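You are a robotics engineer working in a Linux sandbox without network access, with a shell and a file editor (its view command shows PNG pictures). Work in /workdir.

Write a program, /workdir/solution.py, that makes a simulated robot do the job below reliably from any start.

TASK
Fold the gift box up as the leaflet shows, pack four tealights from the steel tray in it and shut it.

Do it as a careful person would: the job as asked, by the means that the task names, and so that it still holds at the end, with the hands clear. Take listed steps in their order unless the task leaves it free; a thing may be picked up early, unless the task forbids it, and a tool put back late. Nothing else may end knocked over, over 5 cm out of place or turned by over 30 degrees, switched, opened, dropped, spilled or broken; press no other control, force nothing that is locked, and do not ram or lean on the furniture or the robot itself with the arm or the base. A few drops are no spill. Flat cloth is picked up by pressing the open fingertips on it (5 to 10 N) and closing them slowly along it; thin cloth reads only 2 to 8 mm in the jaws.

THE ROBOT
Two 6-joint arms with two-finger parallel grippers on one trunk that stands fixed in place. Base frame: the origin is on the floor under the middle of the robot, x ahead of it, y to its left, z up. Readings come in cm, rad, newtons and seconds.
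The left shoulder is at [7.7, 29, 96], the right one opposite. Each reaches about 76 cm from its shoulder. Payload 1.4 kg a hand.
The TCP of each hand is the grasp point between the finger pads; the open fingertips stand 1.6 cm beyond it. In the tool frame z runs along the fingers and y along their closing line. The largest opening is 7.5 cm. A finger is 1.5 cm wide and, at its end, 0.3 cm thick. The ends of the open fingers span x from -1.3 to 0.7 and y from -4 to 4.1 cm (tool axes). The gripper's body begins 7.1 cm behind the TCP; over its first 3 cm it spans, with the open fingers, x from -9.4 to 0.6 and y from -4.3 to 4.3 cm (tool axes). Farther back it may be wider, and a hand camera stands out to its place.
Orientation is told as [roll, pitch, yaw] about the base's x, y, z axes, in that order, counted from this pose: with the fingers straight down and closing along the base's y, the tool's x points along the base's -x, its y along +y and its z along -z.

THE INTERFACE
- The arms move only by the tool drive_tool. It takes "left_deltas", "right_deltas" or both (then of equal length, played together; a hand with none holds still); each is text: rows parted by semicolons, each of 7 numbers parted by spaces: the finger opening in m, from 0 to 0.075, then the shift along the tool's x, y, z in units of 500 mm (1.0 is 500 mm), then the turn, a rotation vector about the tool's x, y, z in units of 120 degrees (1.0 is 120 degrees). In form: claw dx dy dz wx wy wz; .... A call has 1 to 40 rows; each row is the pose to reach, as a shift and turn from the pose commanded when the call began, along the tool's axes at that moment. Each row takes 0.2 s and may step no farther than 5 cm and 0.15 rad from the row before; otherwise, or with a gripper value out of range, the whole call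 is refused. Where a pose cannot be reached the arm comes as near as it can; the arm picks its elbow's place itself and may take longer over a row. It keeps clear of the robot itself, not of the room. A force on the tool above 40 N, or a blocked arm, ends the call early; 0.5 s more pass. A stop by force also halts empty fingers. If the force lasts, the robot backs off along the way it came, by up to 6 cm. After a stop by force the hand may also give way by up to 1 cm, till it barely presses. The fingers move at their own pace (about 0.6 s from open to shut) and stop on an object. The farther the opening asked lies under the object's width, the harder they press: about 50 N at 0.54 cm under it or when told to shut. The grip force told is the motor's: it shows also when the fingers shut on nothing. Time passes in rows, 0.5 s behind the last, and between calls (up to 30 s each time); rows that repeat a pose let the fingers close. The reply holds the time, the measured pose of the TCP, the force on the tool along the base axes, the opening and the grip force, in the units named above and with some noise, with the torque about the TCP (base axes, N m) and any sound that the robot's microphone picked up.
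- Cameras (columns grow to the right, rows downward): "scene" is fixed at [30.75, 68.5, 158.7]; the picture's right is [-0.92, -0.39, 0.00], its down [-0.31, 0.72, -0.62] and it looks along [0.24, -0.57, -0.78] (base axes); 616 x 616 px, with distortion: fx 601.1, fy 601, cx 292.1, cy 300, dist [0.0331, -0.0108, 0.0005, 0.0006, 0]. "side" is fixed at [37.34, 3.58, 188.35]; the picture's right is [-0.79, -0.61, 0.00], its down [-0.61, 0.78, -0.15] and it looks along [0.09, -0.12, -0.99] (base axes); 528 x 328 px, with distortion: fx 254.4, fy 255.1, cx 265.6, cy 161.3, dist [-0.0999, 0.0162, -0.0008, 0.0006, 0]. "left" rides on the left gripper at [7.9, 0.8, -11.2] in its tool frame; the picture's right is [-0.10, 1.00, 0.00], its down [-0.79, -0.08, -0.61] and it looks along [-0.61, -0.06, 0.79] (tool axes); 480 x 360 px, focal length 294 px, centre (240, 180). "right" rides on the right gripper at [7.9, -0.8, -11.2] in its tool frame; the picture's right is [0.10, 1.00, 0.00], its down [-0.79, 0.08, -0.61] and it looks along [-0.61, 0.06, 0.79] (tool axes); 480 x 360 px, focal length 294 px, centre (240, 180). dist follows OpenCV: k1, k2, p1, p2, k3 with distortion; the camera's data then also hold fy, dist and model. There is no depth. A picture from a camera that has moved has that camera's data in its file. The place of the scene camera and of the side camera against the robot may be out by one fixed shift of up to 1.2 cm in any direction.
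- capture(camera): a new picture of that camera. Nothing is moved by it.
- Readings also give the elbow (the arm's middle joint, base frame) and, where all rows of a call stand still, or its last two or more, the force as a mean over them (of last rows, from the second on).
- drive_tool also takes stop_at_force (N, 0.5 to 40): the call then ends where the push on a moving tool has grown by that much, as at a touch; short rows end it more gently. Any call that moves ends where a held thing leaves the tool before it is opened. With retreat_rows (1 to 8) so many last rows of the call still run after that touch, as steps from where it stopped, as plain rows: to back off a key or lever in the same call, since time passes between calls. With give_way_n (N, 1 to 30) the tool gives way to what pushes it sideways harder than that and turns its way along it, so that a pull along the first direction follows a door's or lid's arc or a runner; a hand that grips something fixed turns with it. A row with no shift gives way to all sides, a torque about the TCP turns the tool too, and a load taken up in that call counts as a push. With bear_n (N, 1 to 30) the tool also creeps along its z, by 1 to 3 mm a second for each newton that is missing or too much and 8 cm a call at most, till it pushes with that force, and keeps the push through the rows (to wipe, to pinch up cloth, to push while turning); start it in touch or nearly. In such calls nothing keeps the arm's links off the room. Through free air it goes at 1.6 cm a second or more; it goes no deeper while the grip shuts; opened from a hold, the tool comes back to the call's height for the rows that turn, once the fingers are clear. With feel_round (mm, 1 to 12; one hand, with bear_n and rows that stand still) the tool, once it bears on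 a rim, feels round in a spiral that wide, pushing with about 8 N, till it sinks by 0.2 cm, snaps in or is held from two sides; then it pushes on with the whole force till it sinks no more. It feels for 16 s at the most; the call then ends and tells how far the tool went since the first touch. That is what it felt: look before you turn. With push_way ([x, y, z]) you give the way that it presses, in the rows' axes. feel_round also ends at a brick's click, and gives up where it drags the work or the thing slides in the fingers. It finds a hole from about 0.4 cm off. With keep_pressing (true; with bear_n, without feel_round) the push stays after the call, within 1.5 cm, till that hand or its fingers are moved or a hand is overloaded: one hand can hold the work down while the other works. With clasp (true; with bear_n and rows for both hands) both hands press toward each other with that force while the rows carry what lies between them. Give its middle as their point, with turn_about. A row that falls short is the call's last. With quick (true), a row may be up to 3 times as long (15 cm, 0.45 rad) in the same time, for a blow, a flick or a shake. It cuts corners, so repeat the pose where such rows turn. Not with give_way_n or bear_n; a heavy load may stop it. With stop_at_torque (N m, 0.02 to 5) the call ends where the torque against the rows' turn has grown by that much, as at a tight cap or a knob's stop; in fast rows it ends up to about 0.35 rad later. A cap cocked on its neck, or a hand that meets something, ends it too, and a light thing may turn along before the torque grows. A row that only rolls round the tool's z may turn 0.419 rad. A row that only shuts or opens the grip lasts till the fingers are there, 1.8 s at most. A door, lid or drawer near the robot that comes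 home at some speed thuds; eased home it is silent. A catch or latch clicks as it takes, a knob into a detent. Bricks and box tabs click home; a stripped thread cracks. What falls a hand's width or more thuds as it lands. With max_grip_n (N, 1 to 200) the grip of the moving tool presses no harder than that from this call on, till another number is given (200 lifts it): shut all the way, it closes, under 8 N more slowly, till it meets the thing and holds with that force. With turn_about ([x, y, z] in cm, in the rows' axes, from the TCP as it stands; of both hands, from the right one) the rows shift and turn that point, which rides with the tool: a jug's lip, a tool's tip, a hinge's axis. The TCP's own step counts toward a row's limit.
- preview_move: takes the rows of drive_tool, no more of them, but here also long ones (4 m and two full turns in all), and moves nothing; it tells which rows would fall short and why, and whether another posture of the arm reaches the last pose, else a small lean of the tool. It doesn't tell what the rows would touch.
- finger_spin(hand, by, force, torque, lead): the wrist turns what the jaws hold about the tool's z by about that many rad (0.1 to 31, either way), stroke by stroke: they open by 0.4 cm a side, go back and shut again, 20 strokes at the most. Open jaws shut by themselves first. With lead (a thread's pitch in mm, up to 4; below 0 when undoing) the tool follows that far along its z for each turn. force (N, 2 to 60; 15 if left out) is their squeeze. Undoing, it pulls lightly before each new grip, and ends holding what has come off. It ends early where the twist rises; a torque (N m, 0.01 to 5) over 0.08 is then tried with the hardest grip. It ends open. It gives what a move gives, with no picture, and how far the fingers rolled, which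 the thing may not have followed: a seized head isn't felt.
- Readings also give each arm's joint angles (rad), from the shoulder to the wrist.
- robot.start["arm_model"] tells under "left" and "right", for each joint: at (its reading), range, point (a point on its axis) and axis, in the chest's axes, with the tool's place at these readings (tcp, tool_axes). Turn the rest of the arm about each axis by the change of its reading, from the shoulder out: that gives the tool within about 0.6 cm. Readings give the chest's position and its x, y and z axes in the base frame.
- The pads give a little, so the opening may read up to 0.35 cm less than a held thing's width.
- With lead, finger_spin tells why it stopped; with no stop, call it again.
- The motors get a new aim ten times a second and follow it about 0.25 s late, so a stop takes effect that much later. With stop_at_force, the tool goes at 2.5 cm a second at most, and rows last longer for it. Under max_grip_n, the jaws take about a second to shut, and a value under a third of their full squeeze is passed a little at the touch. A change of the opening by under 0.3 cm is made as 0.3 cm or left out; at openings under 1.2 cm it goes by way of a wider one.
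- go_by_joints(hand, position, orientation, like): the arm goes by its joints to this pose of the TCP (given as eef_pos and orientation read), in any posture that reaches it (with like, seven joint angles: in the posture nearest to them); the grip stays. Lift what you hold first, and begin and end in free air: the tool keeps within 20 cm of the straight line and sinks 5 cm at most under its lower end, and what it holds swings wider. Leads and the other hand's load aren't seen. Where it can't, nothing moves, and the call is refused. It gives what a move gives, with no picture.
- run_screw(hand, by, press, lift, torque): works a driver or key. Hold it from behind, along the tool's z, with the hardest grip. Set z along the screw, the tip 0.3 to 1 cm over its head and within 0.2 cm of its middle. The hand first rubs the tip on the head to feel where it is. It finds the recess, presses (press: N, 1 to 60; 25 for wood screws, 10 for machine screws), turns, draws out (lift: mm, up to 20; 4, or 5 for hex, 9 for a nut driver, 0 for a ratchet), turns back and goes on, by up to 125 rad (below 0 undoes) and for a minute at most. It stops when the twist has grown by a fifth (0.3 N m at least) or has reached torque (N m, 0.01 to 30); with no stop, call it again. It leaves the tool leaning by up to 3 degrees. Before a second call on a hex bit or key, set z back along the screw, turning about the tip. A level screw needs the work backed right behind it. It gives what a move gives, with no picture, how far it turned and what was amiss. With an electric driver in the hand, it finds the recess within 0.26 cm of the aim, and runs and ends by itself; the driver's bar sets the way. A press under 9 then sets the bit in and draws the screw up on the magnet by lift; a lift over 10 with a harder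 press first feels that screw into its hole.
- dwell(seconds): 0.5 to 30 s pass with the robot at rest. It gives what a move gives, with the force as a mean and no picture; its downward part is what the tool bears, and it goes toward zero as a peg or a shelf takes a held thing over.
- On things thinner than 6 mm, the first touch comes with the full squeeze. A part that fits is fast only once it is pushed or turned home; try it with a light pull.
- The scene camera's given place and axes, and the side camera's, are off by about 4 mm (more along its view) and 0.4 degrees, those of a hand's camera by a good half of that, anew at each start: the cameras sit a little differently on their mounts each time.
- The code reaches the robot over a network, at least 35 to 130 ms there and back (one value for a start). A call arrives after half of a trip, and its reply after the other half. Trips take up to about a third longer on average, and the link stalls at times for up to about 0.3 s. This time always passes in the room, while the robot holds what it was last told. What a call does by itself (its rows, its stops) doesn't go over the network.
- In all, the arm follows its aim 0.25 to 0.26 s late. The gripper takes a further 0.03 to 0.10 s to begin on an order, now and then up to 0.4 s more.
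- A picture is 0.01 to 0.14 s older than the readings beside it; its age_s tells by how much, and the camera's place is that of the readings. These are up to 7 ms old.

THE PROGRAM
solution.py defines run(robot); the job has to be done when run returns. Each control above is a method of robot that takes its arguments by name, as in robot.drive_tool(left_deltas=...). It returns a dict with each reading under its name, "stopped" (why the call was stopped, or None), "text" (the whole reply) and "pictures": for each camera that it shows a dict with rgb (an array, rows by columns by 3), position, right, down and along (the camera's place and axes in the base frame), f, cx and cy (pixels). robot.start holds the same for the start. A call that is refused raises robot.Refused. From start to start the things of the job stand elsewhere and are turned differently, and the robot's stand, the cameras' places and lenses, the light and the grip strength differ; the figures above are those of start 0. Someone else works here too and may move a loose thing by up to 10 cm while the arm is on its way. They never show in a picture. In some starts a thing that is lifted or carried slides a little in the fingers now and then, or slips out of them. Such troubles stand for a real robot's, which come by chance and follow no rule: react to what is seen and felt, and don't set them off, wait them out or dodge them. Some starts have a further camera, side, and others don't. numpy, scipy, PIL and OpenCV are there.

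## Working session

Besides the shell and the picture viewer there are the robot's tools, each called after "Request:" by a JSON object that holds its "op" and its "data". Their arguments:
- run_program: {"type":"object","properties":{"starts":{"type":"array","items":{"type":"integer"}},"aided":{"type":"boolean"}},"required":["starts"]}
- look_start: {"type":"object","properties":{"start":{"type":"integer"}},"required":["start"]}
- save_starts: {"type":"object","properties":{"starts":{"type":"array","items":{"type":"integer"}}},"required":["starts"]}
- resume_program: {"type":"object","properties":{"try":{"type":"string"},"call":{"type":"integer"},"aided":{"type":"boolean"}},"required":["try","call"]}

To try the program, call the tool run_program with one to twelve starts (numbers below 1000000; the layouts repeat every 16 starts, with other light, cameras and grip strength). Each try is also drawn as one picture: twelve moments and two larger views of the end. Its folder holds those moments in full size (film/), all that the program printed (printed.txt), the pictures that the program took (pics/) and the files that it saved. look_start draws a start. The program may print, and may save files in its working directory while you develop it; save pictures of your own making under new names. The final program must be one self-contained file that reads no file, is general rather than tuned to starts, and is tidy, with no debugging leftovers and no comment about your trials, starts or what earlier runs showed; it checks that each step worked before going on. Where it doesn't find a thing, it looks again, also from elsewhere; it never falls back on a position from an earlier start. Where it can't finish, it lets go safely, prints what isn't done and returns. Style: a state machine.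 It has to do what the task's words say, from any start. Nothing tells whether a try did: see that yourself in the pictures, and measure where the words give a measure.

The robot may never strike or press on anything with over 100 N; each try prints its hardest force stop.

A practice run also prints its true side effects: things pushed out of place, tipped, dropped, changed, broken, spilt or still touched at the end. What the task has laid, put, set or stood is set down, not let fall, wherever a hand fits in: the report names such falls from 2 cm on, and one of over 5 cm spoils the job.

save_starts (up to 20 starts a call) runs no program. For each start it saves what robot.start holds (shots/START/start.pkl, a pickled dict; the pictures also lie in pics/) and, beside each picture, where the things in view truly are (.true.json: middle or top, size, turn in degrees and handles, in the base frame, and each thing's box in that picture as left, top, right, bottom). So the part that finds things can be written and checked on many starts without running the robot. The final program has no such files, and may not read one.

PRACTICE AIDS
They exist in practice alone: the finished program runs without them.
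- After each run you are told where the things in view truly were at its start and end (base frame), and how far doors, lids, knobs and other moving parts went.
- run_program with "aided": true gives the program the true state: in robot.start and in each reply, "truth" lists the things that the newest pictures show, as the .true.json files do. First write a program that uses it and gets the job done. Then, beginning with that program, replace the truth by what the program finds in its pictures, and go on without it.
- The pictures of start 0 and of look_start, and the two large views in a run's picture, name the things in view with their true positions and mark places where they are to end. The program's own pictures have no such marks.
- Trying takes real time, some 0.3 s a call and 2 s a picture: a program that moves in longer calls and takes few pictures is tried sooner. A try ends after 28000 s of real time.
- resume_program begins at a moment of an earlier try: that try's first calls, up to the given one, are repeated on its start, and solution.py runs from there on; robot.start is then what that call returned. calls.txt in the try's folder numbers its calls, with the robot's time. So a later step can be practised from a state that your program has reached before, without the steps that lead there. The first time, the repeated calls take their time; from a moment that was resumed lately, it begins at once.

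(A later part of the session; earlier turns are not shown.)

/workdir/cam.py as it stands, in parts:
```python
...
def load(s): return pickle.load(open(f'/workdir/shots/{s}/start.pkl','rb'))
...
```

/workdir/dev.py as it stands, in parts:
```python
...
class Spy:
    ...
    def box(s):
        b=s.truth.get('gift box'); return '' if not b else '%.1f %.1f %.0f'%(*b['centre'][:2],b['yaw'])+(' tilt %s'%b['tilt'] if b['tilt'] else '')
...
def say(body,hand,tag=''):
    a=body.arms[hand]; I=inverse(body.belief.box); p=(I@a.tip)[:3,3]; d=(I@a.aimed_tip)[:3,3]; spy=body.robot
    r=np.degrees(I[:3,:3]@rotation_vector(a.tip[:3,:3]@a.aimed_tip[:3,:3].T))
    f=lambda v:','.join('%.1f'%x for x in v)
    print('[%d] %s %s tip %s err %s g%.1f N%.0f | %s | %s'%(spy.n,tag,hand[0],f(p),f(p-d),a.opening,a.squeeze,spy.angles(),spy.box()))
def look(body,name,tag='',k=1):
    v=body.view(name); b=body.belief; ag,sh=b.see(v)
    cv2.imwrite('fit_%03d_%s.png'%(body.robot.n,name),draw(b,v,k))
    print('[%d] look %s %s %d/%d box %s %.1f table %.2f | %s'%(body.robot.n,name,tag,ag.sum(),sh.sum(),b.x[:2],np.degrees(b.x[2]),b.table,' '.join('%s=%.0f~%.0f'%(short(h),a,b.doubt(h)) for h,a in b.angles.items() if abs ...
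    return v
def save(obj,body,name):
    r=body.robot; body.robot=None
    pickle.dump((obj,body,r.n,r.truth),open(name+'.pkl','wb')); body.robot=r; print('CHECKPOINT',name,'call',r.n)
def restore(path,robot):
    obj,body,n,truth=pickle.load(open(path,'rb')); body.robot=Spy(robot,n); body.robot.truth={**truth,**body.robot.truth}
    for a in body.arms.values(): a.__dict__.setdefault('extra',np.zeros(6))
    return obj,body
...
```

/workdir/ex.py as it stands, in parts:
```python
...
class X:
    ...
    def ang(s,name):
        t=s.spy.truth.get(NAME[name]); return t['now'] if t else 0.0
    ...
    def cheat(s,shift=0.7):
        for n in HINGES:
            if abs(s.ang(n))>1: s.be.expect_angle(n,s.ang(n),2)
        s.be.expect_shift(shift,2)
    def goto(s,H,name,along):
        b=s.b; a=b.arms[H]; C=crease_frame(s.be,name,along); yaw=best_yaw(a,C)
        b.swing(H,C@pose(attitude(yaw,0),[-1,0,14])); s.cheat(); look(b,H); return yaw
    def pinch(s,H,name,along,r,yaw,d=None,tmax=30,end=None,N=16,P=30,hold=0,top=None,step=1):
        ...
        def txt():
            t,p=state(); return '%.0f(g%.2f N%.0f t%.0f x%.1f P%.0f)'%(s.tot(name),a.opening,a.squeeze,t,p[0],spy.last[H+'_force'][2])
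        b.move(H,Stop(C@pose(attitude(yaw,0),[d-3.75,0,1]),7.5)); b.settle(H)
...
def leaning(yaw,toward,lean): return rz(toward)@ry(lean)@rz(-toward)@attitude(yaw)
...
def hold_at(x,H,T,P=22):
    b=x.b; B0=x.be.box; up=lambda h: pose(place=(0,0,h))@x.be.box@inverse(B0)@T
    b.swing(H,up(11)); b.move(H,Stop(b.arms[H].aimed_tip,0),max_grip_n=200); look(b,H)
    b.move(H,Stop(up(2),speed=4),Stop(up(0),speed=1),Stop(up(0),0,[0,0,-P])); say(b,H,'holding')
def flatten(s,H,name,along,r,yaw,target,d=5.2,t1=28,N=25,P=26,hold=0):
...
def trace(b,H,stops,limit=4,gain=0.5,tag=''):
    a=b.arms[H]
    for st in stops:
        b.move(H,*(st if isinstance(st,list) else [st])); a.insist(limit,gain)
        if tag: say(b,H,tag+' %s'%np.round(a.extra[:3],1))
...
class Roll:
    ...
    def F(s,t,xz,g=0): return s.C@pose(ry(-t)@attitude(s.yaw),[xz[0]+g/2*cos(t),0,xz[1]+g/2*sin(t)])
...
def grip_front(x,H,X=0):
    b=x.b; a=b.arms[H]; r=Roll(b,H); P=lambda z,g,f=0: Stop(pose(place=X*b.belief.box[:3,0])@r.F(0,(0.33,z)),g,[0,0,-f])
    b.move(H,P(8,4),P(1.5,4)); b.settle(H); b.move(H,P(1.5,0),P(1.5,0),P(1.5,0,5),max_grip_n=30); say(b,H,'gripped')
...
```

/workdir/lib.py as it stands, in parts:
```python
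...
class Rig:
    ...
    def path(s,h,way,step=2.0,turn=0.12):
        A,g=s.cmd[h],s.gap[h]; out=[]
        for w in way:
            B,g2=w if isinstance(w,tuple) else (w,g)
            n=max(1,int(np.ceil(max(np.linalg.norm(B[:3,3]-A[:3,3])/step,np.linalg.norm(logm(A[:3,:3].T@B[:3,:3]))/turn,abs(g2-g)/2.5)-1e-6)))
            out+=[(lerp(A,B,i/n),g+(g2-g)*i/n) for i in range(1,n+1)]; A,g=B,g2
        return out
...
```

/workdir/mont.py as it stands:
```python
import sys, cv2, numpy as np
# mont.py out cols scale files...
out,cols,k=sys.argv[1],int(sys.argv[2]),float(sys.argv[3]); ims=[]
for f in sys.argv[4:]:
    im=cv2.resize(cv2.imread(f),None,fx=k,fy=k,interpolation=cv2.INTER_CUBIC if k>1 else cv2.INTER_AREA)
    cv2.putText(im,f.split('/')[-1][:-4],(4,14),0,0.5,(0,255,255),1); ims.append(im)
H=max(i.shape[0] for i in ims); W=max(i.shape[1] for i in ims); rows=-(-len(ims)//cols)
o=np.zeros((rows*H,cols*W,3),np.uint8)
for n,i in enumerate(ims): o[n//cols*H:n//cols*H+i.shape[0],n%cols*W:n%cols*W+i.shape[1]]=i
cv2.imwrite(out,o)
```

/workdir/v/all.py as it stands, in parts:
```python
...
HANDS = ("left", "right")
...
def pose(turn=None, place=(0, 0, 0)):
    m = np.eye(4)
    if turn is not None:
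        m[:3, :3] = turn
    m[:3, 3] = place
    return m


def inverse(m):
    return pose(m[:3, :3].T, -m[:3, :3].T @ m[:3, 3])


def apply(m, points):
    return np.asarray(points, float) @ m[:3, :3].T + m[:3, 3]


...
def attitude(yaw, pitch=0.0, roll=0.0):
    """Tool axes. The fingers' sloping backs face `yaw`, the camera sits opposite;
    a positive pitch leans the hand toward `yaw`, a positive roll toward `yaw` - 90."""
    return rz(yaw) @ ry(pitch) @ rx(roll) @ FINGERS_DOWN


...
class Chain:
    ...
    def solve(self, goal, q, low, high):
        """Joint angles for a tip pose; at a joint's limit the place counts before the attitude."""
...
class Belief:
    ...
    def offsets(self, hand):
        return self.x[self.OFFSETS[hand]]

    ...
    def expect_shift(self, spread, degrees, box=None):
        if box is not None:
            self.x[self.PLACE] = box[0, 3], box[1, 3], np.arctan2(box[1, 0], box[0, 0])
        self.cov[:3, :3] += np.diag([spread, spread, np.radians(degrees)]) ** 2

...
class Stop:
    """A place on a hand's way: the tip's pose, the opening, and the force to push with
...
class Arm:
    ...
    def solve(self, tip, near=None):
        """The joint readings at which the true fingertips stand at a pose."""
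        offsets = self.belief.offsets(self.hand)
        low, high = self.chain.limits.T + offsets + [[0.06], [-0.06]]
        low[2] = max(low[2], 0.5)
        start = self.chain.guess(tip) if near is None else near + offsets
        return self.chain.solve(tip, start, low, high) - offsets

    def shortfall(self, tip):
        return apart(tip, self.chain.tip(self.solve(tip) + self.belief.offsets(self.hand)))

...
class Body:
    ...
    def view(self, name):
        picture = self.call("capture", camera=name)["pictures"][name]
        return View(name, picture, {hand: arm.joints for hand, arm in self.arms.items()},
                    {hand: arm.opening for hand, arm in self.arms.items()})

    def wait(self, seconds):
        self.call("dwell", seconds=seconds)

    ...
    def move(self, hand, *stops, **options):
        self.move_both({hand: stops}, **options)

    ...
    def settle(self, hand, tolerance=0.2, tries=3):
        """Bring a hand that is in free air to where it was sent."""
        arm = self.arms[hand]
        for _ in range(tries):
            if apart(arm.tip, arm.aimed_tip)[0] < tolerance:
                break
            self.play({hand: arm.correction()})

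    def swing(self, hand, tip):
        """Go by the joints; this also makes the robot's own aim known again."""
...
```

View /workdir/v/m.png

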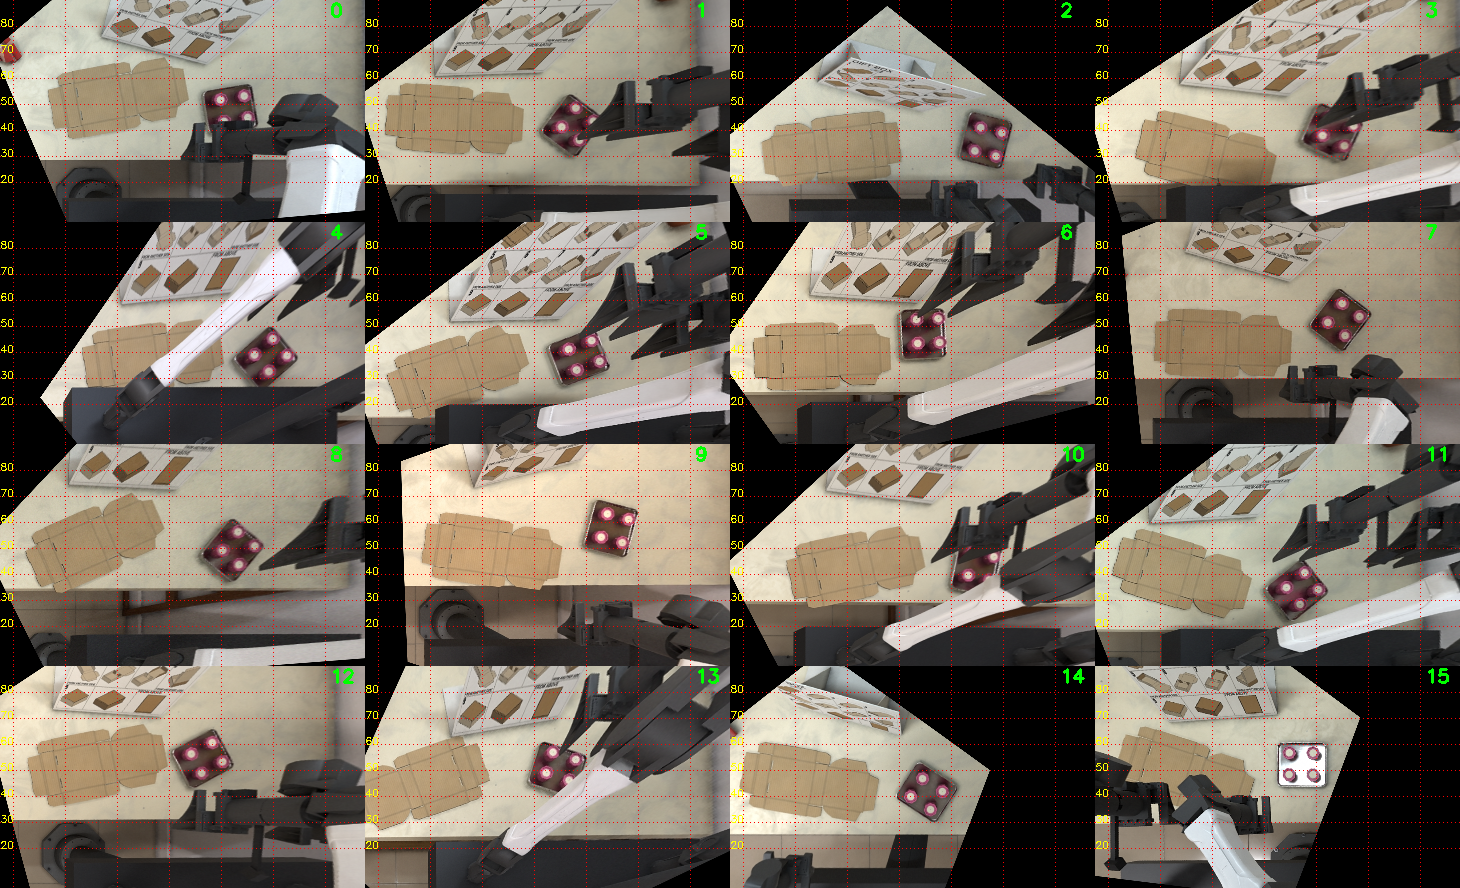

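```bash
cd /workdir; python mont.py v/m.png 2 1.4 runs/042_start4/fit_377_right.png runs/042_start4/fit_391_right.png; python - <<'EOF'
from dev import *
_,b,n,t=pickle.load(open('runs/041_start4/rolled.pkl','rb')); be=b.belief; sd=np.sqrt(np.diag(be.cov))
for h in HANDS: print(h,np.degrees(be.offsets(h)),np.degrees(sd[be.OFFSETS[h]]),be.x[be.MOUNTS[h]]*[1,1,1,57,57,57],sd[be.MOUNTS[h]]*[1,1,1,57,57,57])
EOF
```

```text
left [-0.19 -0.31  0.7  -2.8   0.51 -1.79] [0.45 0.36 0.6  0.38 0.19 0.37] [-0.04 -0.19 -0.09 -0.02  0.17 -0.3 ] [0.05 0.05 0.04 0.18 0.18 0.14]
right [ 0.72 -0.65  0.57 -4.76 -0.77 -0.95] [0.66 0.95 1.47 1.33 1.   0.95] [ 0.   -0.06 -0.06 -0.03  0.04  0.01] [0.2  0.2  0.29 0.28 0.28 0.28]
```

View /workdir/v/m.png

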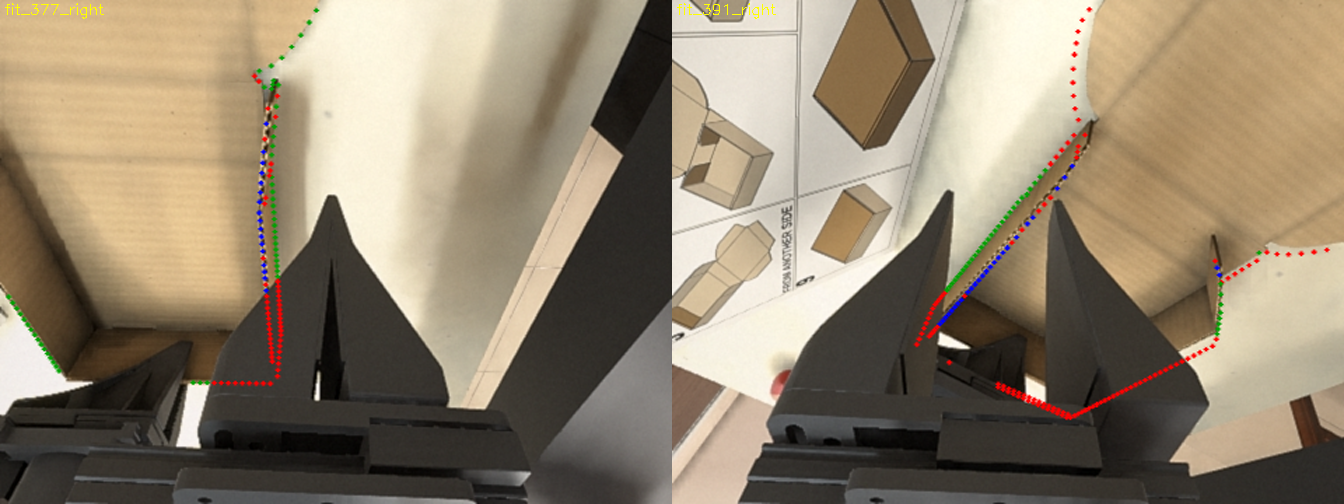

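```bash
cd /workdir; cat >> ex.py <<'EOF'
def easy_yaw(a,places,yaws):
    def cost(y):
        c=0
        for p in places:
            T=pose(attitude(y),p); d,an=a.shortfall(T); c+=d+10*an+0.1*abs(a.solve(T)[5])
        return c
    return min(yaws,key=cost)
def ear_c(x,H,name,end=160,z=3.2,rad=3.0):
    b=x.b; be=b.belief; a=b.arms[H]; k=1 if name[-1]=='+' else -1; f=-1 if 'front' in name else 1
    byaw=np.degrees(be.x[2]); yaw=easy_yaw(a,[apply(be.box,[k*10,f*11.3,z])],[byaw+s+d for s in(90,-90) for d in (-20,-10,0,10,20)])
    att=attitude(yaw); corners=np.array([(0.7,0.5,0),(0.7,-0.5,0),(-1.1,0.35,0),(-1.1,-0.35,0)])@att.T
    def at(e,off=0,up=0):
        n=be.box[:3,:3]@[k*cos(e),f*sin(e),0]; d=be.box[:3,:3]@[-k*sin(e),f*cos(e),0]
        w=np.exp(-(corners@n)/0.15); c=w@corners/w.sum()
        p=apply(be.box,[k*8.15,f*8.32,z+up])+rad*d+(0.13+off-(corners@n).min())*n-(c@d)*d
        return Stop(pose(att,p),0,speed=1.5)
    e0=x.ang(name); print(name,'yaw',yaw,'short',a.shortfall(at(0,1.2).tip))
    b.swing(H,at(e0,1.2,8).tip); x.cheat(0.3); look(b,H)
    b.move(H,at(e0,1.2,4),at(e0,1.2),max_grip_n=200); b.settle(H); say(b,H,'by')
    trace(b,H,[[at(A-12),at(A)] for A in (25,50,75,100,122,142,end) if A>e0+10]+[at(end)],tag='e'); a.extra[:]=0
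    b.move(H,at(135),at(110),at(85,0.5),at(85,0.5,up=7)); b.view(H); say(b,H,'rest')
def drag_tray(x,goal):
    b=x.b; a=b.arms[R]; t=x.spy.truth['steel tray']; c=np.array([*t['centre'][:2],74.4]); att=attitude(0); g=np.array([*goal,74.4])
    b.swing(R,pose(att,c+[0,0,12])); b.move(R,Stop(a.aimed_tip,0),max_grip_n=200); b.move(R,Stop(pose(att,c+[0,0,3]),0)); b.settle(R)
    b.move(R,Stop(pose(att,c),0,speed=1),Stop(pose(att,c),0,[0,0,-7])); d=(g-c)/np.linalg.norm(g-c)
    b.move(R,Stop(pose(att,g),0,[0,0,-7]+3*d,1.5)); print('tip',a.tip[:3,3],x.spy.truth['steel tray']['centre'],x.spy.truth['steel tray']['yaw'])
    m=a.tip; b.move(R,Stop(m),Stop(pose(place=(0,0,12))@m)); b.view(R); print(x.spy.truth['steel tray']['centre'],x.spy.truth['steel tray']['yaw'],[l['centre'] for l in x.spy.lights])
EOF
cat > solution.py <<'EOF'
import sys; sys.path.insert(0,'/workdir')
from ex import *
def run(robot):
    _,b=restore('/workdir/runs/041_start4/rolled.pkl',robot); x=X(b); be=b.belief
    b.robot.only=('be+','be-','back','lid','w+','w-','flap')
    a=b.arms[R]; b.move(R,Stop(a.aimed_tip),Stop(pose(place=(0,-2,9))@a.aimed_tip))
    drag_tray(x,(36,-46))
    hold_at(x,R,pose(leaning(-45,-110,35),apply(be.box,[0,25,0.2])),18)
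    ear_c(x,L,'back ear+'); ear_c(x,L,'back ear-')
    b.swing(L,Roll(b,L).F(0,(0.3,11))); x.cheat(0.3); look(b,L)
    a=b.arms[R]; b.move(R,Stop(a.aimed_tip),Stop(pose(place=(0,-2,9))@a.aimed_tip))
    save(None,b,'bears')
EOF
```

```text
(no output)
```

Request:
{"op": "resume_program", "data": {"try": "041_start4", "call": 370, "aided": true}}

```text
start 4: the program ran to its end; ended at 770 s after 48 calls; force stops 0; side effects: gift tray was pushed out of place; picture: runs/043_start4/film.png
truly, at the start (base frame, cm): gift box middle [36.0, 14.0, 74.1], turned -172.0 degrees; tealight middle [29.7, -34.6, 75.4], turned 81.0 degrees; gift box inside top [36.0, 13.8, 74.3], turned -172.0 degrees; tealight middle [41.8, -36.0, 75.4], turned 61.0 degrees; tealight middle [35.9, -29.2, 75.4], turned 101.0 degrees; tealight middle [35.6, -41.4, 75.4], turned 41.0 degrees; steel tray middle [35.7, -35.3, 74.6], turned -139.0 degrees; gift box right lid wing middle [29.5, -9.1, 74.1], turned to 0.0 degrees (shut 90.0, open 0.0); gift box right back ear middle [27.1, 1.6, 74.1], turned to 0.0 degrees (shut 90.0, open 0.0); gift box lid middle [39.0, -7.5, 74.1], turned to 0.0 degrees (shut 90.0, open 0.0); gift box back wall middle [37.5, 3.0, 74.1], turned to -0.0 degrees (shut 90.0, open 0.0); gift box right side middle [25.5, 12.5, 74.1], turned to 0.0 degrees (shut 90.0, open 0.0); gift box lid flap middle [40.4, -17.5, 74.1], turned to 0.0 degrees (shut 90.0, open 0.0); gift box left lid wing middle [48.5, -6.5, 74.1], turned to 0.0 degrees (shut 90.0, open 0.0); gift box left back ear middle [47.9, 4.5, 74.1], turned to 0.0 degrees (shut 90.0, open 0.0); gift box right front ear middle [24.0, 23.6, 74.1], turned to -0.0 degrees (shut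 90.0, open 0.0)
truly, at the end (base frame, cm): gift box middle [37.4, 12.2, 74.2], turned -171.0 degrees; tealight middle [30.1, -44.9, 75.4], turned 84.0 degrees; gift box inside top [37.5, 12.0, 74.3], turned -171.0 degrees; tealight middle [42.3, -45.7, 75.4], turned 64.0 degrees; tealight middle [36.0, -39.2, 75.4], turned 104.0 degrees; tealight middle [36.4, -51.4, 75.4], turned 44.0 degrees; gift box wall top middle [36.2, 20.4, 79.0], turned to 80.5 degrees (shut 90.0, open 0.0); gift box inner wall middle [36.3, 20.0, 76.7], turned to 98.5 degrees (shut 90.0, open 0.0); gift box front wall middle [36.2, 20.7, 76.6], turned to 89.5 degrees (shut 90.0, open 0.0); gift box lid flap middle [42.2, -19.2, 74.2], turned to 0.2 degrees (shut 90.0, open 0.0); gift box left side middle [45.4, 13.4, 76.6], turned to 91.6 degrees (shut 90.0, open 0.0); gift box lid middle [40.7, -9.2, 74.1], turned to 0.0 degrees (shut 90.0, open 0.0); gift box right lid wing middle [31.3, -11.0, 74.2], turned to 0.1 degrees (shut 90.0, open 0.0); gift box left lid wing middle [50.2, -8.1, 74.2], turned to 0.1 degrees (shut 90.0, open 0.0); gift box right side middle [29.4, 10.9, 76.6], turned to 89.7 degrees (shut 90.0, open 0.0); gift box back wall middle [39.1, 1.2, 74.2], turned to -0.0 degrees (shut 90.0, open 0.0)
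truly, parts that move: gift box right lid wing turns from 90 (shut) to 0 (open) degrees: 0 at the start, 0 to 0.1 on the way, 0.1 at the end; gift box right back ear turns from 90 (shut) to 0 (open) degrees: 0 at the start, -8 to 154 on the way, 81.2 at the end; gift box lid turns from 90 (shut) to 0 (open) degrees: 0 at the start, -0.4 to 3 on the way, 0 at the end; gift box back wall turns from 90 (shut) to 0 (open) degrees: -0 at the start, -2 to 1.4 on the way, -0 at the end; gift box right side turns from 90 (shut) to 0 (open) degrees: 0 at the start, 0 to 91.6 on the way, 89.7 at the end; gift box lid flap turns from 90 (shut) to 0 (open) degrees: 0 at the start, 0 to 0.2 on the way, 0.2 at the end; gift box left lid wing turns from 90 (shut) to 0 (open) degrees: 0 at the start, 0 to 0.1 on the way, 0.1 at the end; gift box left back ear turns from 90 (shut) to 0 (open) degrees: 0 at the start, 0 to 31.7 on the way, 12.7 at the end
```

```bash
cd /workdir; D=$(ls -d runs/*|tail -1); cut -c1-330 $D/log.txt
```

```text
tip [ 35.92 -45.61  74.38] [36.2, -45.3, 74.6] -136.0
[36.2, -45.3, 74.6] -136.0 [[30.1, -44.9, 75.4], [42.3, -45.7, 75.4], [36.0, -39.2, 75.4], [36.4, -51.4, 75.4]]
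[384] look right  74/100 box [42.65 12.3 ] -180.0 table 74.00 | front=89~1 rim=79~2 inner=100~2 s+=89~2 fe+=90~2 be+=-8~2 s-=88~1 fe-=90~2
[385] holding r tip 0.5,25.2,-0.1 err 0.5,0.2,-0.3 g0.0 N45 | be+=-8? | 42.0 12.0 179
back ear+ yaw -69.95427018575833 short (np.float64(1.5118576721108045e-06), np.float64(2.5775578944154185e-06))
[387] look left  101/135 box [42.9  12.36] -180.0 table 74.00 | front=90~2 rim=80~2 inner=99~2 s+=88~1 fe+=90~2 be+=-8~1 s-=89~2 fe-=90~2
[390] by l tip 10.6,10.2,3.2 err 0.0,-0.0,0.0 g0.0 N45 | be+=-8 | 42.0 12.0 179
[391] e [ 0.5 -0.3 -0.5] l tip 7.9,11.3,3.4 err 0.6,-0.4,0.2 g0.0 N45 | be+=16 | 42.0 12.0 179
[392] e [ 1.2 -0.3 -0.9] l tip 7.1,11.1,3.3 err 0.9,-0.1,0.1 g0.0 N46 | be+=31 | 42.0 12.0 179
[393] e [ 1.4  0.1 -0.2] l tip 5.7,10.4,2.8 err 0.2,0.4,-0.4 g0.0 N45 | be+=66 | 42.0 12.0 179
[394] e [1.3 0.5 0.8] l tip 5.1,9.2,2.7 err -0.1,0.5,-0.5 g0.0 N45 | be+=92 | 42.0 12.0 179
[395] e [1.  0.8 1.6] l tip 4.7,7.9,2.9 err -0.3,0.5,-0.3 g0.0 N45 | be+=113 | 42.0 12.0 179
[396] e [0.6 1.1 2.4] l tip 5.1,6.9,2.9 err -0.4,0.4,-0.3 g0.0 N45 | be+=134 | 42.0 12.0 179
[397] e [0.4 1.2 2.6] l tip 6.0,6.2,3.1 err -0.3,0.2,-0.1 g0.0 N45 | be+=154 | 42.0 12.0 179
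[398] e [0.2 1.3 2.8] l tip 6.0,6.1,3.1 err -0.3,0.1,-0.1 g0.0 N46 | be+=154 | 42.0 12.0 179
[400] rest l tip 5.4,9.8,9.7 err -0.0,-0.3,-0.5 g0.0 N46 | be+=82 | 42.0 12.0 179
back ear- yaw -280.00275309825724 short (np.float64(0.01761224122593375), np.float64(0.02778159049617069))
[402] look left  82/128 box [42.1  11.78] -179.8 table 73.99 | front=91~2 rim=80~2 inner=99~2 s+=90~2 fe+=90~2 be+=81~2 s-=89~1 fe-=90~2
[405] by l tip -10.1,11.0,3.1 err -0.0,0.1,-0.1 g0.0 N45 | be+=82 | 42.0 12.0 179
[406] e [-1.8  0.   1.7] l tip -9.2,11.4,2.5 err -2.0,-0.6,-0.7 g0.0 N45 | be-=8 be+=81 | 41.9 12.0 180 tilt 1
[407] e [-3.1 -0.4  2.5] l tip -7.7,10.8,2.9 err -1.6,-0.7,-0.3 g0.0 N45 | be-=11 lid=3 be+=81 | 40.3 12.1 -177 tilt 2
[408] e [-3.2 -0.4  2.4] l tip -6.3,10.1,3.1 err -1.0,-0.3,-0.1 g0.0 N45 | be-=17 be+=81 | 38.7 12.1 -174
[409] e [-3.1  0.1  2.5] l tip -5.4,9.6,3.2 err -0.5,0.6,0.0 g0.0 N45 | back=-2 be-=26 be+=81 | 37.8 12.1 -172
[410] e [-2.8  1.2  2.6] l tip -5.4,9.4,3.3 err -0.3,1.5,0.1 g0.0 N45 | back=-2 be-=32 lid=2 be+=81 | 37.6 12.1 -172
[411] e [-2.2  2.2  2.5] l tip -5.5,8.8,3.4 err 0.1,1.7,0.2 g0.0 N45 | back=-2 be-=27 be+=81 | 37.6 12.1 -172
[412] e [-1.6  1.8  1.1] l tip -5.9,6.5,3.9 err 0.6,-0.1,0.7 g0.0 N45 | be-=16 be+=81 | 37.4 12.2 -171
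[413] e [-0.9  1.4 -0.4] l tip -5.9,6.5,3.9 err 0.6,-0.1,0.7 g0.0 N45 | be-=16 be+=81 | 37.4 12.2 -171
[415] rest l tip -5.3,10.2,9.5 err -0.1,-0.2,-0.7 g0.0 N45 | be-=13 be+=81 | 37.4 12.2 -171
[417] look left  18/148 box [41.98 12.79] -176.1 table 74.00 | front=88~2 rim=81~2 inner=99~2 s+=90~2 fe+=90~2 be+=81~2 s-=92~2 fe-=90~2 be-=13~2
CHECKPOINT bears call 418
```

```bash
cd /workdir; for r in 028 029 030 031 032 033; do echo "== $r"; grep -v import runs/${r}_start4/solution.py | cut -c1-250; cut -c1-420 runs/${r}_start4/log.txt | grep -v look | head -12; done 2>/dev/null | head -70
```

```text
== 028
def run(robot):
    (yaw,),b=restore('/workdir/runs/027_start4/front.pkl',robot); b.robot.n+=1; x=X(b); be=b.belief; a=b.arms[L]
    C=crease_frame(be,'front',0); side=np.sign(attitude(yaw)[0,1])
    def F(t,xz,g=0): # outer tip at xz
        return C@pose(ry(t)@attitude(yaw),[xz[0]+g/2*cos(t),0,xz[1]-g/2*sin(t)])
    def two(o,i,f=(0,0),v=1):
        d=np.subtract(i,o); g=np.hypot(*d); return Stop(F(-np.degrees(np.arctan2(d[1],d[0])),o,g),g,C[:3,:3]@[f[0],0,f[1]],v,side*g/2)
    st=F(-40,(-5.3,0.8),7.5)
    b.move(L,Stop(a.aimed_tip,7.5),Stop(st@pose(place=(0,0,-7))),Stop(st,speed=1.5),max_grip_n=25); say(b,L,'start')
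    arc=lambda A: Stop(F(-40,(-4.2*cos(A)-0.13,4.2*sin(A)),7.5),None,C[:3,:3]@[2*sin(A),0,2*cos(A)],1,-side*3.75)
    b.move(L,*[arc(A) for A in (18,30,45,60)]); say(b,L,'60')
    b.move(L,*[arc(A) for A in (75,90)]); say(b,L,'90')
    b.view('scene')
    for o,i,f in (((0,4.2),(3.7,7.3),(2,0)),((0,4.2),(3.7,5.8),(2,-2)),((0,4.1),(3.9,4.5),(2,-6)),((0,3.2),(3.6,3.2),(1,-8)),((0,2.2),(2.7,2.2),(0,-8)),((0,1.6),(1.6,1.6),(0,-8)),((0,1.6),(0.5,1.6),(0,-8))):
        b.move(L,two(o,i,f)); say(b,L,str(i))
    b.move(L,Stop(a.aimed_tip,0,[0,0,-8]),Stop(a.aimed_tip,0,[0,0,-8]),max_grip_n=50); say(b,L,'squeeze')
    save((yaw,),b,'squeezed')
    b.view('scene')
    b.move(L,Stop(a.aimed_tip,2.5),Stop(a.aimed_tip,4)); say(b,L,'open')
    b.move(L,Stop(a.aimed_tip@pose(place=(0,0,-8)),4)); b.view(L); say(b,L,'up'); print(b.heard)
    save((yaw,),b,'end')
[300] start        l tip [  0.34 -11.28   3.05] err [ 0.34 -0.2  -0.16] rot [-0. -1. -0.] gap 7.51 grip 0.0 | front=31.3 inner=65.9 fe-=96.4 s-=63.2 fe+=93.5 s+=67.5 rim=4.0 | [40.9, 10.7, 74.1] -176 tilt 0
[301] 60           l tip [ 0.04 -8.2   5.79] err [ 0.03 -0.19 -0.25] rot [ 0. -0.  0.] gap 7.51 grip 0.1 | front=55.7 inner=65.9 fe-=96.4 s-=63.2 fe+=93.5 s+=67.5 rim=4.0 | [41.0, 10.7, 74.1] -176 tilt 0
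[302] 90           l tip [ 0.1  -6.4   6.45] err [ 0.1  -0.49 -0.16] rot [-0. -0.  0.] gap 7.51 grip 0.1 | front=81.7 inner=65.9 fe-=96.4 s-=63.2 fe+=93.5 s+=67.5 rim=4.0 | [41.0, 10.7, 74.1] -176 tilt 0
[304] (3.7, 7.3)   l tip [ 0.11 -7.    5.64] err [ 0.11 -0.2  -0.11] rot [-1.  0. -0.] gap 5.95 grip 0.2 | front=83.0 inner=64.9 fe-=96.7 s-=63.2 fe+=94.2 s+=67.5 rim=2.7 | [41.0, 10.7, 74.1] -176 tilt 0
[305] (3.7, 5.8)   l tip [ 0.04 -6.69  4.99] err [ 0.04  0.11 -0.01] rot [ 1. -0. -0.] gap 4.96 grip 22.7 | front=85.7 inner=88.4 fe-=114.0 s-=66.1 fe+=108.6 s+=69.6 rim=-3.9 | [41.0, 10.7, 74.1] -176 tilt 0
[306] (3.9, 4.5)   l tip [ 0.1  -5.88  4.64] err [0.1  0.82 0.34] rot [ 2. -0. -0.] gap 4.83 grip 20.0 | front=96.6 inner=87.3 fe-=134.0 s-=74.1 fe+=127.1 s+=76.2 rim=-2.2 | [41.0, 10.7, 74.1] -176 tilt 0
[307] (3.6, 3.2)   l tip [ 0.06 -5.99  4.44] err [0.06 0.86 1.24] rot [ 2. -0.  0.] gap 4.73 grip 21.9 | front=95.9 inner=90.2 fe-=133.9 s-=74.9 fe+=126.0 s+=76.9 rim=-3.9 | [41.0, 10.7, 74.1] -176 tilt 0
[308] (2.7, 2.2)   l tip [-0.02 -6.29  4.35] err [-0.02  1.01  2.15] rot [ 2. -0.  0.] gap 4.73 grip 20.9 | front=95.8 inner=91.1 fe-=134.0 s-=75.0 fe+=125.9 s+=77.0 rim=-4.7 | [41.0, 10.7, 74.1] -176 tilt 0
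[309] (1.6, 1.6)   l tip [ 0.15 -6.37  4.21] err [0.15 1.48 2.61] rot [ 2. -0.  0.] gap 4.73 grip 22.0 | front=95.8 inner=91.8 fe-=134.0 s-=75.2 fe+=125.9 s+=77.1 rim=-5.1 | [41.0, 10.7, 74.1] -176 tilt 0
[310] (0.5, 1.6)   l tip [-0.12 -6.55  4.44] err [-0.12  1.85  2.84] rot [4. 1. 0.] gap 4.69 grip 20.6 | front=92.9 inner=93.4 fe-=130.5 s-=74.2 fe+=122.2 s+=76.3 rim=-5.1 | [41.0, 10.7, 74.1] -176 tilt 0
[311] squeeze      l tip [-0.13 -6.55  4.41] err [-0.13  1.85  2.81] rot [4. 1. 0.] gap 4.66 grip 44.0 | front=93.0 inner=97.0 fe-=130.4 s-=74.4 fe+=121.9 s+=76.5 rim=-8.9 | [41.0, 10.7, 74.1] -176 tilt 0
CHECKPOINT squeezed call 311
== 029
def run(robot):
    (yaw,),b=restore('/workdir/runs/027_start4/front.pkl',robot); b.robot.n+=1; x=X(b); be=b.belief; a=b.arms[L]
    C=crease_frame(be,'front',0); side=np.sign(attitude(yaw)[0,1])
    def F(t,xz,g=0): # outer tip at xz
        return C@pose(ry(t)@attitude(yaw),[xz[0]+g/2*cos(t),0,xz[1]-g/2*sin(t)])
    def two(o,i,f=(0,0),v=1):
        d=np.subtract(i,o); g=np.hypot(*d); return Stop(F(-np.degrees(np.arctan2(d[1],d[0])),o,g),g,C[:3,:3]@[f[0],0,f[1]],v,side*g/2)
    st=F(-40,(-5.3,0.8),7.5)
    b.move(L,Stop(a.aimed_tip,7.5),Stop(st@pose(place=(0,0,-7))),Stop(st,speed=1.5),max_grip_n=25); say(b,L,'start')
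    arc=lambda A: Stop(F(-40,(-4.2*cos(A)-0.13,4.2*sin(A)),7.5),None,C[:3,:3]@[2*sin(A),0,2*cos(A)],1,-side*3.75)
    b.move(L,*[arc(A) for A in (18,30,45,60,75,90)],Stop(F(-52,(0.1,4.6),7.5),None,C[:3,:3]@[3,0,0],1,-side*3.75)); say(b,L,'90')
    for o,i,f in (((0.1,4.6),(2.6,7.9),(3,0)),((0,4.4),(3.4,6.0),(3,-2)),((0,4.1),(3.6,4.5),(2,-6)),((0,3.2),(3.5,3.2),(1,-10)),((0,2.2),(2.7,2.2),(0,-12)),((0,1.6),(1.6,1.6),(0,-12)),((0,1.6),(0.5,1.6),(0,-12))):
        b.move(L,two(o,i,f)); say(b,L,str(i))
        if i[1]==3.2: b.view('scene')
    b.move(L,Stop(a.aimed_tip,0,[0,0,-8]),Stop(a.aimed_tip,0,[0,0,-8]),max_grip_n=50); say(b,L,'squeeze')
    save((yaw,),b,'squeezed')
    b.view('scene')
    b.move(L,Stop(a.aimed_tip,2.5),Stop(a.aimed_tip,6)); say(b,L,'open')
    b.move(L,Stop(a.aimed_tip@pose(place=(0,0,-8)),6)); b.view(L); say(b,L,'up'); print(b.heard)
    save((yaw,),b,'end')
[300] start        l tip [  0.4  -11.26   3.05] err [ 0.4  -0.18 -0.16] rot [-0. -1.  0.] gap 7.51 grip 0.0 | front=31.3 inner=65.9 fe-=96.4 s-=63.2 fe+=93.5 s+=67.5 rim=4.0 | [40.9, 10.7, 74.1] -176 tilt 0
[301] 90           l tip [ 0.24 -6.65  6.9 ] err [ 0.24 -0.41 -0.65] rot [-2. -0. -0.] gap 7.51 grip 0.6 | front=85.0 inner=65.8 fe-=98.7 s-=63.2 fe+=95.2 s+=67.5 rim=3.2 | [41.0, 10.7, 74.1] -176 tilt 0
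[302] (2.6, 7.9)   l tip [ 0.24 -7.24  6.06] err [ 0.24  0.06 -0.19] rot [-0. -0. -0.] gap 5.58 grip 1.0 | front=88.2 inner=62.1 fe-=100.7 s-=63.4 fe+=97.4 s+=67.8 rim=1.8 | [41.0, 10.7, 74.1] -176 tilt 0
[303] (3.4, 6.0)   l tip [ 0.15 -6.43  5.33] err [0.15 0.52 0.13] rot [ 2. -0.  0.] gap 3.71 grip 0.1 | front=99.1 inner=63.6 fe-=120.8 s-=67.8 fe+=121.4 s+=68.2 rim=3.7 | [41.0, 10.7, 74.1] -176 tilt 0
[304] (3.6, 4.5)   l tip [ 0.16 -6.45  5.64] err [0.16 0.4  1.34] rot [ 2. -0.  0.] gap 3.67 grip 0.1 | front=100.2 inner=62.2 fe-=123.9 s-=69.0 fe+=123.7 s+=69.1 rim=6.3 | [41.0, 10.7, 74.1] -176 tilt 0
[305] (3.5, 3.2)   l tip [ 0.1  -6.33  5.7 ] err [0.1  0.57 2.5 ] rot [ 3. -1.  0.] gap 3.37 grip 0.0 | front=100.4 inner=62.3 fe-=125.6 s-=69.7 fe+=125.4 s+=69.8 rim=8.0 | [41.0, 10.7, 74.1] -176 tilt 0
[307] (2.7, 2.2)   l tip [ 0.24 -6.27  5.36] err [0.24 1.03 3.16] rot [ 3. -1.  1.] gap 2.69 grip 0.7 | front=100.3 inner=62.9 fe-=127.4 s-=70.6 fe+=127.4 s+=70.8 rim=9.7 | [41.0, 10.7, 74.1] -176 tilt 0
[308] (1.6, 1.6)   l tip [ 0.38 -5.97  4.91] err [0.38 1.88 3.31] rot [ 5. -1.  0.] gap 1.70 grip 3.4 | front=99.9 inner=64.0 fe-=128.6 s-=71.4 fe+=128.6 s+=71.5 rim=10.7 | [41.0, 10.7, 74.1] -176 tilt 0
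[309] (0.5, 1.6)   l tip [ 0.15 -6.3   5.3 ] err [0.14 2.1  3.7 ] rot [5. 0. 0.] gap 1.02 grip 0.1 | front=99.2 inner=65.9 fe-=128.4 s-=71.5 fe+=129.0 s+=71.6 rim=10.0 | [41.0, 10.7, 74.1] -176 tilt 0
[310] squeeze      l tip [ 0.01 -6.74  5.31] err [0.   1.66 3.71] rot [5. 0. 0.] gap 0.00 grip 28.0 | front=99.6 inner=66.6 fe-=129.8 s-=72.1 fe+=131.3 s+=71.2 rim=9.8 | [41.0, 10.7, 74.1] -176 tilt 0
CHECKPOINT squeezed call 310
[312] open         l tip [ 0.16 -9.43  3.29] err [ 0.16 -1.03  1.69] rot [-2. -0.  0.] gap 5.98 grip 2.1 | front=29.4 inner=105.3 fe-=76.4 s-=70.7 fe+=94.1 s+=71.1 rim=7.4 | [41.0, 10.7, 74.1] -176 tilt 0
== 030
def run(robot):
    (yaw,),b=restore('/workdir/runs/027_start4/front.pkl',robot); b.robot.n+=1; x=X(b); be=b.belief; a=b.arms[L]
```

```bash
cd /workdir; grep -h "pinch\|flatten" runs/02[0-2]_start4/solution.py runs/03[1-3]_start4/solution.py | grep -v "^ *def" | cut -c1-200 | tail -9; grep -h -A1 "a0 " runs/022_start4/log.txt | cut -c1-300 | sed 's/ N[0-9]* / /g; s/ P-*[0-9]*)/)/g' | head -9
```

```text
    x.pinch(L,'side-',0,4.75,yaw,top=36,step=4)
    x.pinch(L,'side-',0,4.75,yaw,d=2.3,tmax=35,tend=15,N=12,step=2,hold=2)
    x.pinch(L,'side+',0,4.75,yaw,top=36,step=4)
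    x.pinch(L,'side+',0,4.75,yaw,d=2.3,tmax=25,tend=15,N=12,step=2,hold=2)
            x.pinch(L,name,0,4.75,yaw,d=2.8,tmax=tmax,end=130,N=12,step=4,hold=2)
        flatten(x,L,name,0,4.75,yaw,target)
        flatten(x,L,name,0,4.75,yaw,target)
        if k: x.pinch(L,'inner',0,4.75,yaw,d=3.6,tmax=38,end=160 if x.tot('rim')>25 else None,N=15,step=4,hold=0)
        else: x.pinch(L,'rim',0,5.36,yaw,top=55,tmax=40,step=3)
side+ yaw -90 a0 24 d 2.37: down 24(g7.45 t-1 x2.0) catch 24(g6.43 t-1 x1.8) 42(g6.12 t10 x1.8) 63(g5.51 t24 x2.0) 71(g4.62 t32 x1.6) 70(g4.22 t35 x1.2) 
   -> rest s-=28.1 s+=36.5 [36.2, 13.8, 74.1] -171 tilt 0
--
side+ yaw -90 a0 36 d 2.80: down 36(g7.24 t-1 x2.2) catch 41(g5.85 t-1 x2.1) 54(g5.61 t9 x2.0) 74(g4.90 t21 x2.1) 95(g3.81 t31 x2.2) 117(g1.94 t31 x2.1) 123(g1.67 t31 x2.2) hold 124(g1.67 t32 x2.2) hold 124(g1.67 t32 x2.2) 
   -> rest s-=28.1 s+=73.1 [36.1, 13.8, 74.2] -171 tilt 0
--
side- yaw 90 a0 28 d 2.51: down 28(g7.34 t-2 x2.6) catch 29(g6.46 t-2 x2.4) 45(g5.88 t8 x2.5) 64(g5.27 t21 x2.6) 79(g4.45 t33 x2.4) 101(g3.16 t39 x2.3) 115(g1.97 t40 x2.3) hold 116(g1.94 t40 x2.3) hold 116(g1.94 t40 x2.3) 
   -> rest s-=68.4 s+=72.9 [35.9, 13.7, 74.2] -171 tilt 0
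```

```bash
cd /workdir; cat >> ex.py <<'EOF'
def ear_p(x,H,name,end=162,z=3.2,rad=3.0,g=4):
    b=x.b; be=b.belief; a=b.arms[H]; k=1 if name[-1]=='+' else -1; f=-1 if 'front' in name else 1
    byaw=np.degrees(be.x[2]); yaw=easy_yaw(a,[apply(be.box,[k*7.5,f*11.3,z])],[byaw+90*f+d for d in (-30,-20,-10,0,10,20,30)])
    att=attitude(yaw); sd=np.sign(k*be.box[:3,0]@att[:,1]); corners=np.array([(0.7,sd*g/2,0),(0.7,sd*(g/2+0.5),0),(-1.1,sd*g/2,0),(-1.1,sd*(g/2+0.35),0)])@att.T
    def at(e,off=0,up=0):
        n=be.box[:3,:3]@[k*cos(e),f*sin(e),0]; d=be.box[:3,:3]@[-k*sin(e),f*cos(e),0]
        w=np.exp(-(corners@n)/0.15); c=w@corners/w.sum()
        p=apply(be.box,[k*8.15,f*8.32,z+up])+rad*d+(0.13+off-(corners@n).min())*n-(c@d)*d
        return Stop(pose(att,p),g,speed=1.5)
    e0=x.ang(name); print(name,'yaw',yaw,'short',np.round(a.shortfall(at(0,1.2).tip),2))
    b.swing(H,at(e0,1.2,8).tip); b.move(H,Stop(a.aimed_tip,4.5),max_grip_n=200); x.cheat(0.3); look(b,H)
    b.move(H,at(e0,1.2,4),at(e0,1.2)); b.settle(H)
    trace(b,H,[[at(A-12),at(A)] for A in (30,65,100,130,end) if A>e0+10]+[at(end)],tag='e'); b.wait(4); a.extra[:]=0
    b.move(H,at(135),at(110),at(85,0.5),at(85,0.5,up=7)); b.view(H); say(b,H,'rest')
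def move_box(x,H,goal):
    b=x.b; be=b.belief; a=b.arms[H]; held=inverse(a.tip)@be.box; T=pose(rz(goal[2]),[goal[0],goal[1],be.table]); way=T@inverse(be.box)@a.aimed_tip
    b.move(H,Stop(a.aimed_tip),Stop(way,speed=1.5)); b.settle(H); b.move(H,Stop(way,None,[0,0,-5])); be.expect_shift(0.5,2,a.tip@held); say(b,H,'moved')
def raise_panel(x,H,name,along,r,target,want):
    yaw=x.goto(H,name,along)
    for k in range(6):
        a0=x.ang(name)
        if a0>=want: break
        if a0<8: x.pinch(H,name,along,r,yaw,top=40,step=9)
        elif a0<22: x.pinch(H,name,along,r,yaw,tmax=35,step=4)
        elif a0<55: x.pinch(H,name,along,r,yaw,d=3.4,tmax=36,end=135,N=14,step=5)
        else: flatten(x,H,name,along,r,yaw,target,d=4.6)
        if a0>=55: break
EOF
sed -i "s/return '%.0f(g%.2f N%.0f t%.0f x%.1f P%.0f)'%(s.tot(name),a.opening,a.squeeze,t,p\[0\],spy.last\[H+'_force'\]\[2\])/return '%.0f(g%.1f t%.0f x%.1f)'%(s.tot(name),a.opening,t,p[0])/" ex.py
cat > solution.py <<'EOF'
import sys; sys.path.insert(0,'/workdir')
from ex import *
def run(robot):
    _,b=restore('/workdir/runs/041_start4/rolled.pkl',robot); x=X(b); be=b.belief
    b.robot.only=('be+','be-','back','lid','w+','w-','flap')
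    grip_front(x,L)
    a=b.arms[R]; b.move(R,Stop(a.aimed_tip),Stop(pose(place=(0,-2,9))@a.aimed_tip))
    drag_tray(x,(36,-47))
    move_box(x,L,(40,3,180))
    ear_p(x,R,'back ear+'); ear_p(x,R,'back ear-')
    save(None,b,'bears')
    raise_panel(x,R,'wing+',22.5,4.01,160,84)
    raise_panel(x,R,'wing-',22.5,4.01,160,84)
    save(None,b,'wings')
    raise_panel(x,R,'flap',0,3.83,172,95)
    save(None,b,'flap')
EOF
```

```text
(no output)
```

Request:
{"op": "resume_program", "data": {"try": "041_start4", "call": 370, "aided": true}}

```text
start 4: the program ran to its end; ended at 1023 s after 225 calls; force stops 0; side effects: gift tray was pushed out of place; gift front is still touched; gift inner is still touched; picture: runs/044_start4/film.png
truly, at the start (base frame, cm): gift box middle [36.0, 14.0, 74.1], turned -172.0 degrees; tealight middle [29.7, -34.6, 75.4], turned 81.0 degrees; gift box inside top [36.0, 13.8, 74.3], turned -172.0 degrees; tealight middle [41.8, -36.0, 75.4], turned 61.0 degrees; tealight middle [35.9, -29.2, 75.4], turned 101.0 degrees; tealight middle [35.6, -41.4, 75.4], turned 41.0 degrees; steel tray middle [35.7, -35.3, 74.6], turned -139.0 degrees; gift box right lid wing middle [29.5, -9.1, 74.1], turned to 0.0 degrees (shut 90.0, open 0.0); gift box right back ear middle [27.1, 1.6, 74.1], turned to 0.0 degrees (shut 90.0, open 0.0); gift box lid middle [39.0, -7.5, 74.1], turned to 0.0 degrees (shut 90.0, open 0.0); gift box back wall middle [37.5, 3.0, 74.1], turned to -0.0 degrees (shut 90.0, open 0.0); gift box right side middle [25.5, 12.5, 74.1], turned to 0.0 degrees (shut 90.0, open 0.0); gift box lid flap middle [40.4, -17.5, 74.1], turned to 0.0 degrees (shut 90.0, open 0.0); gift box left lid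 wing middle [48.5, -6.5, 74.1], turned to 0.0 degrees (shut 90.0, open 0.0); gift box left back ear middle [47.9, 4.5, 74.1], turned to 0.0 degrees (shut 90.0, open 0.0); gift box right front ear middle [24.0, 23.6, 74.1], turned to -0.0 degrees (shut 90.0, open 0.0)
truly, at the end (base frame, cm): gift box middle [39.7, 2.4, 74.2], turned 180.0 degrees; tealight middle [30.2, -46.0, 75.4], turned 85.0 degrees; tealight middle [42.3, -46.6, 75.4], turned 65.0 degrees; tealight middle [35.9, -40.2, 75.4], turned 105.0 degrees; tealight middle [36.5, -52.4, 75.4], turned 45.0 degrees; gift box inner wall middle [39.7, 10.4, 76.7], turned to 99.7 degrees (shut 90.0, open 0.0); gift box front wall middle [39.7, 11.1, 76.6], turned to 89.6 degrees (shut 90.0, open 0.0); gift box wall top middle [39.7, 10.7, 79.0], turned to 80.7 degrees (shut 90.0, open 0.0); gift box lid flap middle [39.5, -27.3, 76.1], turned to 92.7 degrees (shut 90.0, open 0.0); gift box right side middle [31.5, 2.4, 76.6], turned to 88.8 degrees (shut 90.0, open 0.0); gift box left side middle [47.9, 2.4, 76.6], turned to 88.8 degrees (shut 90.0, open 0.0); gift box lid middle [39.6, -19.2, 74.1], turned to 0.5 degrees (shut 90.0, open 0.0); gift box right lid wing middle [31.5, -19.5, 76.0], turned to 78.8 degrees (shut 90.0, open 0.0); gift box left lid wing middle [47.4, -19.6, 76.0], turned to 86.1 degrees (shut 90.0, open 0.0); gift box right back ear middle [34.1, -5.9, 76.6], turned to 90.2 degrees (shut 90.0, open 0.0); gift box left back ear middle [45.1, -6.0, 76.6], turned to 87.9 degrees (shut 90.0, open 0.0)
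truly, parts that move: gift box right lid wing turns from 90 (shut) to 0 (open) degrees: 0 at the start, 0 to 152.4 on the way, 78.8 at the end; gift box right back ear turns from 90 (shut) to 0 (open) degrees: 0 at the start, -8 to 156.4 on the way, 90.2 at the end; gift box lid turns from 90 (shut) to 0 (open) degrees: 0 at the start, -0.4 to 0.8 on the way, 0.5 at the end; gift box back wall turns from 90 (shut) to 0 (open) degrees: -0 at the start, -1 to 0.3 on the way, -0.7 at the end; gift box right side turns from 90 (shut) to 0 (open) degrees: 0 at the start, 0 to 88.9 on the way, 88.8 at the end; gift box lid flap turns from 90 (shut) to 0 (open) degrees: 0 at the start, 0 to 171.8 on the way, 92.7 at the end; gift box left lid wing turns from 90 (shut) to 0 (open) degrees: 0 at the start, 0 to 159.4 on the way, 86.1 at the end; gift box left back ear turns from 90 (shut) to 0 (open) degrees: 0 at the start, 0 to 151.2 on the way, 87.9 at the end
```

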